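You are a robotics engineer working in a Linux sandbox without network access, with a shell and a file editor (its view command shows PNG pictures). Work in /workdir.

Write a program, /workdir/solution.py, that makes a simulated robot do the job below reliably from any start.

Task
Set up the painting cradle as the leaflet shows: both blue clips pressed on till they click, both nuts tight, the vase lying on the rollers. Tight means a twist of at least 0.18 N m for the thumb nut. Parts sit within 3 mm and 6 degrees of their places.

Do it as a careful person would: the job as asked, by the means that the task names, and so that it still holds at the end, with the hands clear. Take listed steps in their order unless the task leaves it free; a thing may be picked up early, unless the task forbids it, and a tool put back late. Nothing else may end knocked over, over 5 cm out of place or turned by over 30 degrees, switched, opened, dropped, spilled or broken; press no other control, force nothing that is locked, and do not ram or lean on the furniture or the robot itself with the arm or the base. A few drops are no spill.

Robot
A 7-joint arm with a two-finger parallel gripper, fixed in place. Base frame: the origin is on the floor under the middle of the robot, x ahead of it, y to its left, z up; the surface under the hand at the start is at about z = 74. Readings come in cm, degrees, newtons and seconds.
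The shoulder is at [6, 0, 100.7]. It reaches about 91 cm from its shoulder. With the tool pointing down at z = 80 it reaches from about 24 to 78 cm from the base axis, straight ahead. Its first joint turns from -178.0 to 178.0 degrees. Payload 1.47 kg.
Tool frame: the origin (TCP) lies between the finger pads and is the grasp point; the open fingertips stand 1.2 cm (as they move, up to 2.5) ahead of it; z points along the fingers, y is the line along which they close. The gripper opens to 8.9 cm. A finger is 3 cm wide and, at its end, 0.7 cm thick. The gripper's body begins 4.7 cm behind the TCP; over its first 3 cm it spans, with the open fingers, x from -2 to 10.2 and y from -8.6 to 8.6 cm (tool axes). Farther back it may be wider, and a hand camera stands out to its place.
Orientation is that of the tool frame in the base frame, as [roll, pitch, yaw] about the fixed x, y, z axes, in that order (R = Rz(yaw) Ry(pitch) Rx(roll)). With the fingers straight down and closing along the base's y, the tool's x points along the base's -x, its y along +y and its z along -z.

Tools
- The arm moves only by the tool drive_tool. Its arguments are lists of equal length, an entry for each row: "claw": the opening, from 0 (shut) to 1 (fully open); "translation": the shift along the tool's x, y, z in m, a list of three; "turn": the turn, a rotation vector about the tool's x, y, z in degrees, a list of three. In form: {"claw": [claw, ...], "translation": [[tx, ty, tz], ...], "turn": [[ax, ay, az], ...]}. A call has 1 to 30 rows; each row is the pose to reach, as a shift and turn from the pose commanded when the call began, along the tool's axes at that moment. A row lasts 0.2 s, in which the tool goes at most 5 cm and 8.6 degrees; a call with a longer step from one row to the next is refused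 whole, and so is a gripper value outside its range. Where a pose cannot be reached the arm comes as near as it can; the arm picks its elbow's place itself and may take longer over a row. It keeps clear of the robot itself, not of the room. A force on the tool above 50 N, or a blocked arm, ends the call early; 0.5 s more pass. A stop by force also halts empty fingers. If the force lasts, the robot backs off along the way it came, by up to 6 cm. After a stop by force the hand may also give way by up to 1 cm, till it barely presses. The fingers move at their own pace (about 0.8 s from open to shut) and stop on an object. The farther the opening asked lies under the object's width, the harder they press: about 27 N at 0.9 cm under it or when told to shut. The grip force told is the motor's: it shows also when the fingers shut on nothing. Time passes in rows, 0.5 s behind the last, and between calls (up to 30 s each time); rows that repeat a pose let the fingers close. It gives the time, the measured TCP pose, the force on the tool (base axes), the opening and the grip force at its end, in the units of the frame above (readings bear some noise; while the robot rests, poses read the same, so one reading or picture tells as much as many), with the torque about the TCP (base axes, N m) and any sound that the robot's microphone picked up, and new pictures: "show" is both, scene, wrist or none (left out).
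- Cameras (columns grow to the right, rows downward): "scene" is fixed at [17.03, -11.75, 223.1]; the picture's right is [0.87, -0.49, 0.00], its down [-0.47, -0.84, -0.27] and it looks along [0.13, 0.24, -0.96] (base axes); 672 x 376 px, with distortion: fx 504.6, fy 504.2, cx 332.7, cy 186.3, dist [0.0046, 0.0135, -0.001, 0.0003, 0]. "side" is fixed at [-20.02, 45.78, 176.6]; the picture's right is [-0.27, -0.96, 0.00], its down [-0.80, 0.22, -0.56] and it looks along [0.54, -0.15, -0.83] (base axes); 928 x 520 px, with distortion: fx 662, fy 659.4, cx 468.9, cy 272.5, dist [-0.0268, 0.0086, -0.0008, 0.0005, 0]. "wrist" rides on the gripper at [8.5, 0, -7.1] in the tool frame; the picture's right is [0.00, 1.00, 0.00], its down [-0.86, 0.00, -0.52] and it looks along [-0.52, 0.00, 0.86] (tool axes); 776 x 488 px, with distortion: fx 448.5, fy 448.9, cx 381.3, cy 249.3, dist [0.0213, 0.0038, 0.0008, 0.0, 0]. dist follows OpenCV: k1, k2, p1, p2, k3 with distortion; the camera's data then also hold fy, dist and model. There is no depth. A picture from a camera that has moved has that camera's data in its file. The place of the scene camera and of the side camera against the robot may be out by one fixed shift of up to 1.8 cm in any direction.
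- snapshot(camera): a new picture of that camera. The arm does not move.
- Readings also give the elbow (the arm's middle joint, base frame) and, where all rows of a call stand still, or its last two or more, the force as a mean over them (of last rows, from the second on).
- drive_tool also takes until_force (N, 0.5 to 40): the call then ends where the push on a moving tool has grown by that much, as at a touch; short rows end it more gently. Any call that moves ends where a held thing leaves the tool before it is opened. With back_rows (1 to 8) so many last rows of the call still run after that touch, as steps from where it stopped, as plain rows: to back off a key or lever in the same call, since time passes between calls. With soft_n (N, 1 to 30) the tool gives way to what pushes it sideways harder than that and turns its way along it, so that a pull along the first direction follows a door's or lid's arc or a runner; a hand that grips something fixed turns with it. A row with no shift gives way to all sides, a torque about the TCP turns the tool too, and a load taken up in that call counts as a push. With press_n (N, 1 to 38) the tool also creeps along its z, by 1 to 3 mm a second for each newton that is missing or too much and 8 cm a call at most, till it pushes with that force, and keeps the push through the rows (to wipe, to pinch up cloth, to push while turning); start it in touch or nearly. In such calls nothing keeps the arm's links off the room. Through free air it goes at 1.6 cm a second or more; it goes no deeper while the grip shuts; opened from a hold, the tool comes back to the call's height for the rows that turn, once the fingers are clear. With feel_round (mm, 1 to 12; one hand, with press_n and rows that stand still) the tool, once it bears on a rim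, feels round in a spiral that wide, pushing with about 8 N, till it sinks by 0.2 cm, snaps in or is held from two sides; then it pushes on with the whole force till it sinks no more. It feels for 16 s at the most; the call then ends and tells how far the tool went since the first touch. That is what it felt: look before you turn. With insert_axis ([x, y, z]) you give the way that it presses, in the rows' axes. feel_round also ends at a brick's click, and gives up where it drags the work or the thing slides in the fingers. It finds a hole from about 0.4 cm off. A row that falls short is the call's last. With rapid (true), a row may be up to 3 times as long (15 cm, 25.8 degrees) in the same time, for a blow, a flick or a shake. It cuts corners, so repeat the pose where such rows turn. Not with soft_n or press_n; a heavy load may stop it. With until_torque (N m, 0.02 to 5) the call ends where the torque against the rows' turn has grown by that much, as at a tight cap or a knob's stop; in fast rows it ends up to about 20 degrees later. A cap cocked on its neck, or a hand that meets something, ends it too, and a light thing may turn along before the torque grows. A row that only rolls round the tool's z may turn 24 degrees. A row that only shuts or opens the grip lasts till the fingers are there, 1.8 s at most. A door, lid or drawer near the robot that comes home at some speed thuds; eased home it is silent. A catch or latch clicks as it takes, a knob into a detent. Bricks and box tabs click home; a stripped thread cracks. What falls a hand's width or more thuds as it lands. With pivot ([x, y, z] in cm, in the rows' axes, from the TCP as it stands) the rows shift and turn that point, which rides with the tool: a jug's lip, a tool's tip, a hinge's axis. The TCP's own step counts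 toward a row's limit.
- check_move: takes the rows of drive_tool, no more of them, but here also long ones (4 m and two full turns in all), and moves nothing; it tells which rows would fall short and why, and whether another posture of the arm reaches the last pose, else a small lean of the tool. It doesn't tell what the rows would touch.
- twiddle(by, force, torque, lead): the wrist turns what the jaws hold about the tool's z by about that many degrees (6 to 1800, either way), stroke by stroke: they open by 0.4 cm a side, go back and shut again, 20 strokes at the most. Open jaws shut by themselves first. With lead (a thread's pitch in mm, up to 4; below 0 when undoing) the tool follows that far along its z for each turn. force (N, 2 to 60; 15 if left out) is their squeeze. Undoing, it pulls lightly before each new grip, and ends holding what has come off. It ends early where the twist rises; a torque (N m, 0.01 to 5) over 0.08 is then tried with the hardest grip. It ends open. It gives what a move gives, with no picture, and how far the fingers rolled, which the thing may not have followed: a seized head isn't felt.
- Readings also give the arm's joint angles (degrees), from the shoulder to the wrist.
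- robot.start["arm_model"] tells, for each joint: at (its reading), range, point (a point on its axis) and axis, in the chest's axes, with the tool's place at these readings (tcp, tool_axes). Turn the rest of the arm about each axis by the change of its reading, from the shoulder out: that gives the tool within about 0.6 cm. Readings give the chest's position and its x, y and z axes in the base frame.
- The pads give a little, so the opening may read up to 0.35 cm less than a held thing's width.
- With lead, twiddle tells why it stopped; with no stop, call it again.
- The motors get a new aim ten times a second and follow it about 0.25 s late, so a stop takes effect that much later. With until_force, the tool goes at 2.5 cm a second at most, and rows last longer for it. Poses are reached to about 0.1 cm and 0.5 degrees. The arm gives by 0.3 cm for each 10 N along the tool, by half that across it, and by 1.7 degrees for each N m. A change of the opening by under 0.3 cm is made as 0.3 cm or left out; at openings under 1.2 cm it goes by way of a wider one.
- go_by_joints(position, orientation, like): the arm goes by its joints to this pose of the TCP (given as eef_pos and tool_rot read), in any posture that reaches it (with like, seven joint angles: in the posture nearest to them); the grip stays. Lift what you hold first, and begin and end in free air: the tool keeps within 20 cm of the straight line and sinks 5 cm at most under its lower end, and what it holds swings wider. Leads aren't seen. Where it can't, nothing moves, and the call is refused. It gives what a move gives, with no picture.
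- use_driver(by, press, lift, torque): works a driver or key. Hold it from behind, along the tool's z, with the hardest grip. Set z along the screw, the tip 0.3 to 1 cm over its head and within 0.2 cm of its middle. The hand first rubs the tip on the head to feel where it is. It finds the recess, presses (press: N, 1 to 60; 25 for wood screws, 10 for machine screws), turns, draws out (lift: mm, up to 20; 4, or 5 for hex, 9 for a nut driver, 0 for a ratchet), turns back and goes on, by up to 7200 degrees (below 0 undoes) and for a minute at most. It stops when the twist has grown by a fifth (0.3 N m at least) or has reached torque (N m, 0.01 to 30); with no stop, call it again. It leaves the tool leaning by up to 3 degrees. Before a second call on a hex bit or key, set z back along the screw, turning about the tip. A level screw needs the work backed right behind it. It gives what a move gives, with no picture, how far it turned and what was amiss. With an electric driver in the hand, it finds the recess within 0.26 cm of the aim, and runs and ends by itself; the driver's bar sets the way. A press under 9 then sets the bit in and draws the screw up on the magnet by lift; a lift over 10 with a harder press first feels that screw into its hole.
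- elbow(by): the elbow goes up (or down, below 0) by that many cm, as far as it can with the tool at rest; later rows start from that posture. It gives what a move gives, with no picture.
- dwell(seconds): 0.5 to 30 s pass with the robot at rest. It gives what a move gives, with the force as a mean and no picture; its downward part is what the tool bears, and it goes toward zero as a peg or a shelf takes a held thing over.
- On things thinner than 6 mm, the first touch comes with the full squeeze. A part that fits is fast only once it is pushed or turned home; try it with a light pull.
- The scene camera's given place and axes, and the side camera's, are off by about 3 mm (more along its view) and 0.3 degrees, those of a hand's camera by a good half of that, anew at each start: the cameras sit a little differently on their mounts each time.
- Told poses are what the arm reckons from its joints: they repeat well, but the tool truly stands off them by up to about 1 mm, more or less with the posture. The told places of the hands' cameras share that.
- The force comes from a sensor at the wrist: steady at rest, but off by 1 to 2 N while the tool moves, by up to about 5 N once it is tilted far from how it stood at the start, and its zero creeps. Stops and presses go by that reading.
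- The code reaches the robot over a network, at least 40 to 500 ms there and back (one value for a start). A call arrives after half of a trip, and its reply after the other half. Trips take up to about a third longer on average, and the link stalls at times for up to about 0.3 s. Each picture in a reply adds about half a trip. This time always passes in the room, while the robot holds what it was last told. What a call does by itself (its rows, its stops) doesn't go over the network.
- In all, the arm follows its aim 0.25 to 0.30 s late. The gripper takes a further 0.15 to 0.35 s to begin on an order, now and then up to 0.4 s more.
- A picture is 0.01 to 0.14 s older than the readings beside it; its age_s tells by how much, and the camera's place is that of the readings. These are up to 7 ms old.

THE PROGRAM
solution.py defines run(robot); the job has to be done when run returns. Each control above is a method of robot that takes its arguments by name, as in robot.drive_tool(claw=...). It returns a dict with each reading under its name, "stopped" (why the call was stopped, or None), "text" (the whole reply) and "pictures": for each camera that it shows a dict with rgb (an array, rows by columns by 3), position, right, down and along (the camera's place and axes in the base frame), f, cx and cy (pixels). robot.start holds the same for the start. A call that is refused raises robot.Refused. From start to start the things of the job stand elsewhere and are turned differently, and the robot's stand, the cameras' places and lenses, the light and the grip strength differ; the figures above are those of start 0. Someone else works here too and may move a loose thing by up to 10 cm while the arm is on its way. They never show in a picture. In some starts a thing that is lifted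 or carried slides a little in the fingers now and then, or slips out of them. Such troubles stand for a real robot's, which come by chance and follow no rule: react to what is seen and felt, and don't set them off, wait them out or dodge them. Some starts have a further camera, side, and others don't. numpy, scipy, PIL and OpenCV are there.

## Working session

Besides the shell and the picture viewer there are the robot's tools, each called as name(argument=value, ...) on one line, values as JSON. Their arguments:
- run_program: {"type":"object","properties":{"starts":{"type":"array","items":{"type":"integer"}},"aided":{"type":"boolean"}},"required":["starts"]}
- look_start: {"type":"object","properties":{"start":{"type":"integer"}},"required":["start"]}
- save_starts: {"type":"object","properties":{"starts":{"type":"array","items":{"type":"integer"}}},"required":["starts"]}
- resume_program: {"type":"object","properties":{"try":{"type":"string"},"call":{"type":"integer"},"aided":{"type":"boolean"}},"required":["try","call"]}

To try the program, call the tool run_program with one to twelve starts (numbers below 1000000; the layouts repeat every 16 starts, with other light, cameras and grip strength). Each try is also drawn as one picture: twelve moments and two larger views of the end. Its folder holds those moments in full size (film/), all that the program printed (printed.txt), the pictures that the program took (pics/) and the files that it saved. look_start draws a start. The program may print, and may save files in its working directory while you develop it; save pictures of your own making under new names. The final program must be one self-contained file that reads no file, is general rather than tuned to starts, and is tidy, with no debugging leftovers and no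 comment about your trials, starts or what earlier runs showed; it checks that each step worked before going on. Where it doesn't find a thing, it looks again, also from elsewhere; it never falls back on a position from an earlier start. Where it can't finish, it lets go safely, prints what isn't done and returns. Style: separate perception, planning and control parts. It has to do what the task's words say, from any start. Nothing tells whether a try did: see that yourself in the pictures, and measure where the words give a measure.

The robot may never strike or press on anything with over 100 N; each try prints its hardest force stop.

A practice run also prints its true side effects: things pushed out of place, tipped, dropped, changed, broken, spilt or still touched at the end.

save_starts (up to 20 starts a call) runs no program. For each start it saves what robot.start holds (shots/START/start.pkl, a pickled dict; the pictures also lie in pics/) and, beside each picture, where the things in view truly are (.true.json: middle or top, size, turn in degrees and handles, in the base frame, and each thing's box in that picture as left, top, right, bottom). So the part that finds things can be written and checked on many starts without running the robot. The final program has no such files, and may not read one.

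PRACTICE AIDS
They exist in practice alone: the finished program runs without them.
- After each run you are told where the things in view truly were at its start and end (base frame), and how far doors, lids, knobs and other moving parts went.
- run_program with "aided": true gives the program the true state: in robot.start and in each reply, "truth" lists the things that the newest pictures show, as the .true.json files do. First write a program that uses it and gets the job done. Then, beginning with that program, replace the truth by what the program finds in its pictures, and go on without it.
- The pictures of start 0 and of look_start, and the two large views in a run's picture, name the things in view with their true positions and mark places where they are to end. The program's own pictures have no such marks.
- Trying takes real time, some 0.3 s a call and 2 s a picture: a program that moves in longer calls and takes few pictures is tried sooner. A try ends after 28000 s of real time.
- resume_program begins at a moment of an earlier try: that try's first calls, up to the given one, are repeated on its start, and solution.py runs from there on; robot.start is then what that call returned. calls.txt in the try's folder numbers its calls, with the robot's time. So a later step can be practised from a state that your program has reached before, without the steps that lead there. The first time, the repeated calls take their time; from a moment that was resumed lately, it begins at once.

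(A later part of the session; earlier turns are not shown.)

```bash
cd /workdir; wc -l src/*.py dev_*.py; cat src/10_geometry.py src/20_models.py
```

```text
   230 src/10_geometry.py
   348 src/20_models.py
   229 src/30_view.py
   191 src/40_scene.py
   167 src/45_fallen.py
   453 src/50_planning.py
   122 src/60_control.py
   162 src/65_scout.py
   258 src/70_job.py
    19 dev_drop.py
   100 dev_log.py
    23 dev_mess.py
    36 dev_scatter.py
    23 dev_survey.py
     5 dev_thorough.py
    10 dev_x.py
  2376 total
"""Sets up the painting cradle in the order of its leaflet.

Units are centimetres, degrees and newtons; a pose is a 4 x 4 matrix.
Sections: geometry, models, perception, planning, control, the job.
"""
import itertools
from collections import Counter
from dataclasses import dataclass, field, replace
from functools import cached_property, lru_cache

import cv2
import numpy as np
from numpy.linalg import inv, norm
from scipy.spatial import ConvexHull
from scipy.spatial.transform import Rotation


class Trouble(Exception):
    """A step did not go as planned; it may be tried again."""


# ======================================================================
# Geometry
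# ======================================================================

UP = np.array([0.0, 0.0, 1.0])


def frame(x=0.0, y=0.0, z=0.0, yaw=0.0, pitch=0.0, roll=0.0):
    angles = np.radians([yaw, pitch, roll])
    (cy, cp, cr), (sy, sp, sr) = np.cos(angles), np.sin(angles)
    return np.array([[cy * cp, cy * sp * sr - sy * cr, cy * sp * cr + sy * sr, x],
                     [sy * cp, sy * sp * sr + cy * cr, sy * sp * cr - cy * sr, y],
                     [-sp, cp * sr, cp * cr, z],
                     [0, 0, 0, 1]])


def nudge(change):
    """The pose for a shift and a rotation vector, six numbers in all."""
    pose = np.eye(4)
    pose[:3, :3] = cv2.Rodrigues(np.radians(np.asarray(change[3:], float)))[0]
    pose[:3, 3] = change[:3]
    return pose


def difference(start, end):
    """Shift and rotation vector from one pose to another, in the first one's axes."""
    step = inv(start) @ end
    return np.r_[step[:3, 3], Rotation.from_matrix(step[:3, :3]).as_rotvec(degrees=True)]


def shifted(pose, x=0.0, y=0.0, z=0.0):
    """The pose moved along the room's axes."""
    moved = pose.copy()
    moved[..., :3, 3] += x, y, z
    return moved


def spun(pose, angle, centre):
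    """The pose turned about the vertical through a point."""
    return frame(*centre, angle) @ shifted(pose, *-np.asarray(centre))


def apply(pose, points):
    """Points carried by a pose, or by each of many poses."""
    shift = pose[:3, 3] if pose.ndim == 2 else pose[..., None, :3, 3]
    return np.asarray(points, float) @ np.swapaxes(pose[..., :3, :3], -1, -2) + shift


def unit(vectors):
    return vectors / (norm(vectors, axis=-1, keepdims=True) + 1e-12)


def dot(a, b):
    return np.sum(a * b, axis=-1)


def heading(vector):
    return np.degrees(np.arctan2(vector[1], vector[0]))


def wrap(angle):
    return (angle + 180.0) % 360.0 - 180.0


def gap(a, b):
    """Level distance between two poses."""
    return norm(a[:2, 3] - b[:2, 3])


def straight(start, end, step=3.5, turn=7.0):
    """Poses on the line from start (left out) to end."""
    change = difference(start, end)
    count = int(np.ceil(max(norm(change[:3]) / step, norm(change[3:]) / turn, 1e-6)))
    return [start @ nudge(change * k / count) for k in range(1, count + 1)]


def circle(radius, z, x=0.0, y=0.0, count=32):
    angle = np.arange(count) * 2 * np.pi / count
    return np.c_[x + radius * np.cos(angle), y + radius * np.sin(angle), np.full(count, z)]


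def oblong(half_x, half_y, z, radius=0.0, x=0.0, y=0.0):
    """Counterclockwise outline of a rectangle with round corners."""
    points = []
    for quarter, (sx, sy) in enumerate([(1, 1), (-1, 1), (-1, -1), (1, -1)]):
        for angle in np.radians(90 * quarter + np.linspace(0, 90, 5 if radius else 1)):
            points.append([x + sx * (half_x - radius) + radius * np.cos(angle),
                           y + sy * (half_y - radius) + radius * np.sin(angle), z])
    return np.array(points)


def box(xs, ys, zs):
    return np.array(list(itertools.product(xs, ys, zs)), float)


def drum(profile, x=0.0, y=0.0):
    """Corner points of a convex body of revolution, from (radius, height) pairs."""
    return np.vstack([circle(radius, z, x, y, 12) for radius, z in profile])


class Solids:
    """A set of convex bodies, each given by its bounding planes."""

    def __init__(self, bodies=()):
        self.bodies = list(bodies)
        self.planes = np.vstack(self.bodies) if self.bodies else np.zeros((0, 4))
        self.first = np.cumsum([0] + [len(body) for body in self.bodies[:-1]])

    @classmethod
    def around(cls, point_sets):
        """The hulls of sets of points. Planes that touch a tall one aslant make its distances truer."""
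        slants = unit(box((-1, 0, 1), (-1, 0, 1), (1,)))
        bodies = []
        for points in point_sets:
            planes = ConvexHull(points).equations
            if np.ptp(points[:, 2]) > 1.4:
                planes = np.r_[planes, np.c_[slants, -(points @ slants.T).max(axis=0)]]
            bodies.append(np.unique(planes.round(6), axis=0))
        return cls(bodies)

    def at(self, pose):
        back = inv(pose)
        return Solids(body @ back for body in self.bodies)

    def grown(self, margin):
        return Solids(body - [0, 0, 0, margin] for body in self.bodies)

    def __add__(self, other):
        return Solids(self.bodies + other.bodies)

    def near(self, point, radius):
        return Solids(body for body in self.bodies if (body @ np.r_[point, 1]).max() < radius)

    def _heights(self, points):
        return points @ self.planes[:, :3].T + self.planes[:, 3]

    def distance(self, points):
        """A lower bound of each point's distance to the bodies; negative inside."""
        if not self.bodies:
            return np.full(points.shape[:-1], np.inf)
        flat = np.c_[points.reshape(-1, 3), np.ones(points.size // 3)].T.astype(np.float32)
        least = np.min([(body.astype(np.float32) @ flat).max(axis=0) for body in self.bodies], axis=0)
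        return least.reshape(points.shape[:-1])

    def hide(self, eye, points):
        """Whether a body stands between the eye and each point."""
        if not self.bodies or not len(points):
            return np.zeros(len(points), bool)
        near = self._heights(eye)
        slope = self._heights(points) - near
        slope[np.abs(slope) < 1e-9] = 1e-9
        cut = -near / slope
        enter = np.maximum.reduceat(np.where(slope < 0, cut, 0.0), self.first, axis=1)
        leave = np.minimum.reduceat(np.where(slope > 0, cut, 1.0), self.first, axis=1)
        return (np.maximum(enter, 0.0) < np.minimum(leave, 1.0)).any(axis=1)


NOTHING = Solids()
OUTLINE, CREASE, BORDER = 0, 1, 2


@dataclass
class Edges:
    """Directed edges with the normals of the faces on their left and right.

    An OUTLINE edge shows only against the background, a CREASE also between its two
    faces, and a BORDER has the part's colour on its left face alone.
    """
    start: np.ndarray
    end: np.ndarray
    left: np.ndarray
    right: np.ndarray
    style: np.ndarray

    def at(self, pose):
        turn = pose[:3, :3].T
        return Edges(apply(pose, self.start), apply(pose, self.end),
                     self.left @ turn, self.right @ turn, self.style)

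    def __add__(self, other):
        return Edges(*(np.concatenate(pair) for pair in zip(vars(self).values(), vars(other).values())))


def loft(rings, styles=None, ribs=OUTLINE, hollow=False):
    """Edges of a body, or a hollow in a level top, through counterclockwise rings, lowest first."""
    rings = np.array(rings)[:, ::-1] if hollow else np.array(rings)
    ahead = np.roll(rings, -1, axis=1)
    along = ahead - rings
    sides = unit(np.cross(along[:-1] + along[1:], rings[1:] + ahead[1:] - rings[:-1] - ahead[:-1]))
    top = np.tile(UP, (1, rings.shape[1], 1))
    faces = np.concatenate([top if hollow else -top, sides, top])
    level = Edges(*(a.reshape(-1, 3) for a in (rings, ahead, faces[1:], faces[:-1])),
                  np.repeat(styles or [OUTLINE] * len(rings), rings.shape[1]))
    rising = Edges(*(a.reshape(-1, 3) for a in (rings[:-1], rings[1:], np.roll(sides, 1, axis=1), sides)),
                   np.full(sides.shape[0] * sides.shape[1], ribs))
    return level + rising


def lathe(profile, styles=None, x=0.0, y=0.0, hollow=False):
    return loft([circle(radius, z, x, y) for radius, z in profile], styles, hollow=hollow)


def patch(outline, hole=False, style=BORDER):
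    """The border of a flat, level area of the part's colour, or of a hole in it."""
    outline = outline[::-1] if hole else outline
    normals = np.tile(UP, (len(outline), 1))
    return Edges(outline, np.roll(outline, -1, axis=0), normals, normals, np.full(len(outline), style))


# ======================================================================
# Models: the parts, their places on the cradle, the hand
# ======================================================================

@dataclass
class Hold:
    """A place where the jaws may take a part."""
    point: tuple
    width: float
    cost: float = 0.0
    across: int = 1     # the part's axis that the jaws close along


def holds_along(z, width, aside):
    """The middle of a long part and, as a second choice, a place towards either end."""
    return [Hold((x, 0, z), width, 0.6 * (x != 0)) for x in (0, -aside, aside)]


AS_LAID_OUT, ON_END, ON_SIDE = frame(), frame(pitch=90), frame(roll=90)


@dataclass(eq=False)
class Kind:
    """A kind of part. Its origin is under its middle, x runs along a long part."""
    name: str
    colour: str
    edges: Edges
    bodies: list
    holds: list = ()
    axis: int = None            # the axis that it is round about
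    patch: np.ndarray = None    # the corners of what shows of its colour, if not all its edges
    stances: list = (AS_LAID_OUT,)      # how it can be put on the table, the most useful way first
    tipped_edges: Edges = None  # what shows when it does not stand, if that is more

    def __post_init__(self):
        self.patch = self.edges.start if self.patch is None else self.patch
        self.tipped_edges = self.tipped_edges or self.edges
        self.solids = Solids.around(self.bodies)
        self.corners = np.vstack(self.bodies)
        self.middle = (self.corners.min(axis=0) + self.corners.max(axis=0)) / 2
        self.skin = np.vstack([skin_points(body) for body in self.bodies])

    def resting(self, stance, spot, yaw):
        """The pose in which it rests in a stance with its middle over a spot."""
        pose = stance @ frame(*-self.middle)
        return frame(*spot, yaw) @ shifted(pose, z=-apply(pose, self.corners)[:, 2].min())


def skin_points(body, spacing=1.2):
    """Evenly spread points on the edges of a convex body."""
    pairs = {tuple(sorted(pair)) for face in ConvexHull(body).simplices
             for pair in itertools.combinations(face, 2)}
    points = np.vstack([np.linspace(body[i], body[j], int(norm(body[i] - body[j]) / spacing) + 2)
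                        for i, j in sorted(pairs)])
    return points[np.unique(np.round(points / spacing), axis=0, return_index=True)[1]]


BASE_TOP, POCKET_FLOOR, STUD_TOP = 2.0, 1.0, 10.1
CRADLE_Y, CHEEK_X, NOTCH_X, CHEEK_TOP, AXLE_Z = 2.2, 7.5, 2.2, 5.9, 4.6
STUD_X, STUD_Y, CUP_X, CUP_Y = 11.0, -6.2, 12.1, 4.0
CLIP_SKIRT, ROLLER_RADIUS, VASE_RADIUS, SLOT_FLOOR = 1.1, 1.4, 2.5, 0.8


def model_base():
    edges = loft([oblong(14.97, 8.47, z, 0.8) for z in (POCKET_FLOOR, BASE_TOP)])
    throat, styles = BASE_TOP - 0.2, [BORDER, OUTLINE, OUTLINE]
    for x, half_x, half_y in ((-CHEEK_X, 0.65, 4.58), (CHEEK_X, 0.65, 4.58), (0, 5.6, 2.85)):
        edges += loft([oblong(half_x + e, half_y + e, z, 0, x, CRADLE_Y)
                       for e, z in ((0, POCKET_FLOOR), (0, throat), (0.2, BASE_TOP))], styles, hollow=True)
    edges += lathe([(1.87, POCKET_FLOOR), (1.87, throat), (2.07, BASE_TOP)], styles, CUP_X, CUP_Y, True)
    strips = [((-15, 15), (-8.5, -2.4)), ((-15, 15), (6.8, 8.5)), ((-15, -8.2), (-3, 7)),
              ((-6.8, -5.6), (-3, 7)), ((5.6, 6.8), (-3, 7)), ((8.2, 10.2), (-3, 7))]
    bodies = [box(xs, ys, (0, throat)) for xs, ys in strips]
    bodies += [drum([(0.3, BASE_TOP), (0.3, STUD_TOP)], x, STUD_Y) for x in (-STUD_X, STUD_X)]
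    return Kind("cradle base", "board", edges, bodies)


def model_pan():
    edges = loft([oblong(5.43, 2.7, z, 0.57) for z in (0, 1.8)]) + patch(oblong(5.2, 2.47, 1.8, 0.35), style=CREASE)
    return Kind("drip pan", "white", edges, [box((-5.45, 5.45), (-2.7, 2.7), (0, 1.8))],
                holds_along(1.45, 5.4, 3.2) + [Hold((x, 0, 0.9), 5.4, 1.0) for x in (-3.6, 3.6)],
                stances=(AS_LAID_OUT, ON_END))


def model_cheek():
    top, low, bevel = CHEEK_TOP, AXLE_Z - 0.4, 0.3
    lands = [(NOTCH_X + 0.45, 4.5), (-NOTCH_X + 0.45, NOTCH_X - 0.45), (-4.5, -NOTCH_X - 0.45)]
    profile, bodies = [(-4.5, 0), (4.5, 0)], [box((-4.5, 4.5), (-0.6, 0.6), (0, low))]
    for index, (left, right) in enumerate(lands):
        land = [(right, low), (right, top - bevel), (right - bevel, top),
                (left + bevel, top), (left, top - bevel), (left, low)]
        profile += land[index == 0:len(land) - (index == 2)]
        bodies.append(np.array([(x, y, z) for x, z in land for y in (-0.6, 0.6)]))
    edges = loft([[(x, z, y) for x, z in profile] for y in (-0.6, 0.6)], [CREASE] * 2, CREASE)
    bodies.append(drum([(0.28, top), (0.2, 6.4)]))
    holds = holds_along(4.9, 1.2, 3.0) + [Hold((x, 0, top / 2), top, 1.0, 2) for x in (-3.4, -2, 2, 3.4)]
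    return Kind("slotted cheek", "beech", edges.at(ON_SIDE), bodies, holds, stances=(AS_LAID_OUT, ON_END, ON_SIDE))


def model_roller():
    rubber = [(ROLLER_RADIUS, -6.37), (ROLLER_RADIUS, 6.37)]
    bodies = [apply(ON_END, drum(profile)) for profile in (rubber, [(0.4, -8.6), (0.4, 8.6)])]
    edges = lathe(rubber, [CREASE] * 2).at(ON_END)
    return Kind("rubber roller", "red", edges, bodies, holds_along(0, 2 * ROLLER_RADIUS, 3.0), 0)


def model_clip():
    edges = loft([oblong(3.8, 0.97, z, 0.3) for z in (CLIP_SKIRT, 1.8)]) + patch(circle(0.31, 1.8), hole=True)
    bodies = [box((-3.8, 3.8), (-1, 1), (CLIP_SKIRT, 1.8))]
    for y in (-0.8, 0.8):
        edges += loft([oblong(1.4, 0.17, z, 0, 0, y) for z in (0, CLIP_SKIRT)])
        bodies.append(box((-1.4, 1.4), (y - 0.17, y + 0.17), (0, CLIP_SKIRT)))
    holds = holds_along(1.45, 2.0, 2.2) + [Hold((0, 0, z), 7.6, 1.0, 0) for z in (1.45, 1.2)]
    return Kind("keeper clip", "blue", edges, bodies, holds, stances=(AS_LAID_OUT, ON_SIDE))


def model_pillar():
    """Of bright steel; while it stands, its side mirrors the table and only the top shows well."""
    profile = [(1.1, 0), (1.1, 5.8)]
    top = patch(circle(1.1, 5.8)) + patch(circle(0.34, 5.8), hole=True)
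    return Kind("rest pillar", "steel", top + top.at(frame(z=5.8, roll=180)), [drum(profile)], [Hold((0, 0, 4.9), 2.2), Hold((0, 0, 3.4), 2.2, 1.0)], 2,
                circle(1.1, 5.8), (AS_LAID_OUT, ON_END), lathe(profile, [CREASE] * 2))


def model_rest():
    edges = loft([oblong(12.8 - bevel, 1.4 - bevel, z, 0.8 - bevel)
                  for bevel, z in ((0.03, 0.1), (0.03, 1.0), (0.2, 1.2))])
    for x in (-STUD_X, STUD_X):
        edges += patch(circle(0.43, 1.2, x), hole=True)
    holds = [Hold((x, 0, 0.7), 2.8) for x in (-4.5, 4.5)]       # from where the camera sees a hole
    return Kind("hand rest", "walnut", edges, [box((-12.8, 12.8), (-1.4, 1.4), (0, 1.2))], holds)


def model_nut():
    profile = [(1.27, 0), (1.27, 1.36), (0.65, 1.8)]
    return Kind("thumb nut", "black", lathe(profile), [drum(profile)], [Hold((0, 0, 0.9), 2.54)], 2,
                stances=(AS_LAID_OUT, ON_END))


def model_cup():
    profile = [(1.8, 0), (1.8, 4.8)]
    edges = lathe(profile) + lathe([(1.62, 0.5), (1.62, 4.8)], hollow=True)
    return Kind("brush cup", "green", edges, [drum(profile)], [Hold((0, 0, 3.9), 3.6), Hold((0, 0, 1.5), 3.6, 2.0)], 2,
                circle(1.64, 4.8), (AS_LAID_OUT, ON_END))


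def model_vase():
    """The painted band round its foot, which shows well, and the clear glass, which shows faintly."""
    paint = lathe([(VASE_RADIUS, 0.55), (VASE_RADIUS, 4.0)])
    profile = [(VASE_RADIUS, 0), (VASE_RADIUS, 8.4), (1.45, 10.6), (2.0, 12.1)]
    bodies = [drum(profile[:3]), drum(profile[2:])]
    vase = Kind("vase", "purple", paint, bodies, [Hold((0, 0, 5.8), 2 * VASE_RADIUS)], 2, circle(1.3, 2.2),
                (AS_LAID_OUT, ON_END))
    return vase, Kind("vase's glass", "any", lathe(profile), bodies, axis=2)


def model_leaflet():
    """Origin under the middle of the front edge; the sheet leans back along y."""
    sheet = loft([oblong(21, 14.85, z, 0, 0, 14.85) for z in (-0.2, 0)]).at(frame(z=0.1, roll=63))
    wedge = [(x, y, z) for x in (-21, 21) for y, z in ((0, 0), (13.5, 26.6), (14.2, 26.3), (19.3, 0))]
    return Kind("leaflet", "paper", sheet, [np.array(wedge, float)], patch=oblong(21, 1.5, 0, 0, 0, 1.5))


def model_tray(name, colour, half_x, half_y, height):
    edges = loft([oblong(half_x, half_y, z, 0.7) for z in (0, height)])
    return Kind(name, colour, edges, [box((-half_x, half_x), (-half_y, half_y), (0, height))])


BASE, PAN, CHEEK, ROLLER, CLIP = model_base(), model_pan(), model_cheek(), model_roller(), model_clip()
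PILLAR, REST, NUT, CUP, LEAFLET = model_pillar(), model_rest(), model_nut(), model_cup(), model_leaflet()
VASE, GLASS = model_vase()
BOARD = Solids.around([box((-15, 15), (-8.5, 8.5), (0, BASE_TOP))])     # the base without its pockets
ROLLER_TRAY = model_tray("roller holder", "beech red", 7.6, 5.2, 1.4)
CHEEK_TRAY = model_tray("cheek holder", "beech", 5.77, 5.57, 2.0)
STOCK = [(CHEEK_TRAY, 1), (CHEEK, 2), (ROLLER_TRAY, 1), (ROLLER, 2), (REST, 1), (CUP, 1), (PAN, 1), (CLIP, 2),
         (VASE, 1), (NUT, 2), (PILLAR, 2)]


def equivalents(kind, pose):
    """The poses that are the same to a part."""
    if kind.axis is None:
        return np.array([pose, pose @ frame(yaw=180)])
    turns = [nudge(angle * np.eye(6)[3 + kind.axis]) for angle in range(0, 360, 6)]
    if kind in (ROLLER, PILLAR):
        turns += [turn @ frame(*kind.middle, pitch=180) @ frame(*-kind.middle) for turn in turns]
    return pose @ np.array(turns)


@dataclass(eq=False)
class Part:
    kind: Kind
    pose: np.ndarray
    score: float = 1.0      # the share of its visible edges that the pictures bore out
    shown: int = 0          # how many points on those edges were in view
    confirmed: bool = False     # a close look from all sides has borne out where it was thought to be

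    @cached_property
    def solids(self):
        return self.kind.solids.at(self.pose)

    @property
    def middle(self):
        return apply(self.pose, self.kind.middle)

    @property
    def corners(self):
        return apply(self.pose, self.kind.corners)

    def tilt_from(self, stance):
        """How far it is from resting in a stance; what makes no difference to its shape does not count."""
        ups = equivalents(self.kind, stance)[:, 2, :3]
        return np.degrees(np.arccos(np.clip(ups @ self.pose[2, :3], -1, 1).max()))

    def miss(self, other):
        """How far it stands out of the room that another pose of it fills."""
        return other.solids.distance(self.corners).max()

    def sits_as(self, meant):
        slack = 0.18 if self.kind in (ROLLER, VASE) else 0.35      # the others are held by their guides
        return norm(self.middle - meant.middle) < slack and self.miss(meant) < 0.5


@dataclass(eq=False)
class Step:
    """One part's place on the base, as the leaflet shows it."""
    kind: Kind
    place: np.ndarray
    travel: float               # from where the part meets its guides to its place
    most_lean: float = 50.0     # of the tool that brings it


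def leaflet_steps():
    axle = POCKET_FLOOR + AXLE_Z
    clip = POCKET_FLOOR + CHEEK_TOP - CLIP_SKIRT
    rest = BASE_TOP + 5.8
    vase = axle + np.sqrt((ROLLER_RADIUS + VASE_RADIUS) ** 2 - NOTCH_X ** 2)
    sides = (-1, 1)
    return ([Step(PAN, frame(0, CRADLE_Y, POCKET_FLOOR), 1.0)]
            + [Step(CHEEK, frame(s * CHEEK_X, CRADLE_Y, POCKET_FLOOR, 90), 1.0) for s in sides]
            + [Step(ROLLER, frame(0, CRADLE_Y + s * NOTCH_X, axle), 1.5) for s in sides]
            + [Step(CLIP, frame(s * CHEEK_X, CRADLE_Y, clip, 90), 1.1, 31.0) for s in sides]
            + [Step(PILLAR, frame(s * STUD_X, STUD_Y, BASE_TOP), STUD_TOP - BASE_TOP) for s in sides]
            + [Step(REST, frame(0, STUD_Y, rest), STUD_TOP - rest)]
            + [Step(NUT, frame(s * STUD_X, STUD_Y, rest + 1.2), 1.0, 2.0) for s in sides]
            + [Step(CUP, frame(CUP_X, CUP_Y, POCKET_FLOOR), 1.0)]
            + [Step(VASE, frame(-6.05, CRADLE_Y, vase) @ ON_END, 1.2)])


@dataclass
class Table:
    """The top: its middle with y pointing away from the robot, and its half length and depth."""
    pose: np.ndarray
    half: np.ndarray

    @property
    def z(self):
        return self.pose[2, 3]

    def holds(self, points, margin=0.0):
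        return np.all(np.abs(apply(inv(self.pose), points)[..., :2]) < self.half - margin, axis=-1)

    @property
    def solids(self):
        """The top and the walls that may stand along its ends and its back."""
        x, y = self.half + 0.5
        planes = [(0, 0, 1, 0), (1, 0, 0, x), (-1, 0, 0, x), (0, -1, 0, y)]
        return Solids(np.array([plane], float) for plane in planes).at(self.pose)


@dataclass
class World:
    """What stands where, as last seen."""
    table: Table
    base: Part = None
    things: list = field(default_factory=list)      # loose parts, holders, the leaflet
    done: list = field(default_factory=list)        # the steps whose parts are on the base
    lost: list = field(default_factory=list)        # parts that have gone missing, where they were last
    failed: list = field(default_factory=list)      # tool poses at which something went wrong

    def fitted(self, step):
        return Part(step.kind, self.base.pose @ step.place)

    def parts(self, without=()):
        found = [thing for thing in self.things + [self.base] if thing and thing not in without]
        return found + [self.fitted(step) for step in self.done if step not in without]

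    def changed(self, gone=(), new=()):
        return replace(self, things=[thing for thing in self.things if thing not in gone] + list(new))

    def of(self, kind):
        return [thing for thing in self.things if thing.kind is kind]

    def missing(self):
        """The kinds of which something is not accounted for, once for each piece."""
        known = [part.kind for part in self.parts()]
        return [kind for kind, count in STOCK for _ in range(count - known.count(kind))]

    def lose(self, part):
        self.things.remove(part)
        self.lost.append(part)

    def screens(self, without=()):
        """What may hide a part from a camera. The holders don't count: parts sit down in them."""
        return self.solids([*without, *self.of(ROLLER_TRAY), *self.of(CHEEK_TRAY)])

    def solids(self, without=()):
        return sum((part.solids for part in self.parts(without)), Solids())

    def obstacles(self):
        board = BOARD.at(self.base.pose) if self.base else NOTHING
        return self.solids() + board + self.table.solids + PEDESTAL


SHOULDER = np.array([6.0, 0.0, 100.7])
UPPER_ARM, FOREARM, FOREARM_KINK, WRIST_BACK, WRIST_ASIDE = 29.77, 35.12, np.radians(12.75), 24.68, 7.6
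PEDESTAL = Solids.around([drum([(9.0, 60), (9.0, 108)], *SHOULDER[:2])])
HAND_DOWN = frame(roll=180)
FULL_OPENING = 8.88


def fingertip(opening):
    """How far the fingertips stand ahead of the TCP; they swing on links 5.5 cm long."""
    return np.sqrt(5.5 ** 2 - (3.55 - (FULL_OPENING - opening) / 2) ** 2) - 3.0


def hand_balls(opening):
    """Balls (x, y, z, radius) that fill the hand, in the tool's frame."""
    tip, inner = fingertip(opening), opening / 2
    knuckle = np.array([0, 5.8 + 0.24 * opening, tip - 6.8 - 0.17 * opening, 1.0])
    half = [(x, inner + 0.35, tip - back, 0.35) for x in (-1.15, 0, 1.15) for back in np.arange(0.35, 4.3, 0.75)]
    half += [(0, inner + 0.6, tip - back, 0.6) for back in (1.6, 2.6, 3.6)]
    half += list(np.linspace([0, inner + 0.9, tip - 4.8, 1.0], knuckle, 4))
    half += [(0, 3.3, -6.9, 2.2), (0, 1.1, -6.9, 2.2), (0, 2.4, -10.0, 3.0), (0, 1.5, -14.0, 4.0)]
    rest = [(9.4, 0, -8.6, 2.3), (6.8, 0, -10.8, 1.1), (4.6, 0, -12.2, 1.1), (-4.0, 0, -10.5, 2.8),
            (0, 0, -18.0, 5.5), (0, 0, -24.0, 5.5)]
    return np.vstack([half, np.array(half) * [1, -1, 1, 1], rest])


@lru_cache(maxsize=None)
def finger_solids(opening):
    """What the fingers hide from the hand's camera, in the tool's frame."""
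    tip, inner = fingertip(opening), opening / 2
    return Solids.around(box(xs, side * (inner + np.array(ys)), tip - np.array(zs)) for side in (-1, 1)
                         for xs, ys, zs in (((-1.6, 1.6), (0, 0.75), (0, 4.4)),
                                            ((-1.0, 1.0), (0, 1.3), (0.7, 4.4)),
                                            ((-1.6, 1.6), (-0.1, 2.2), (4.0, 8.0))))
```

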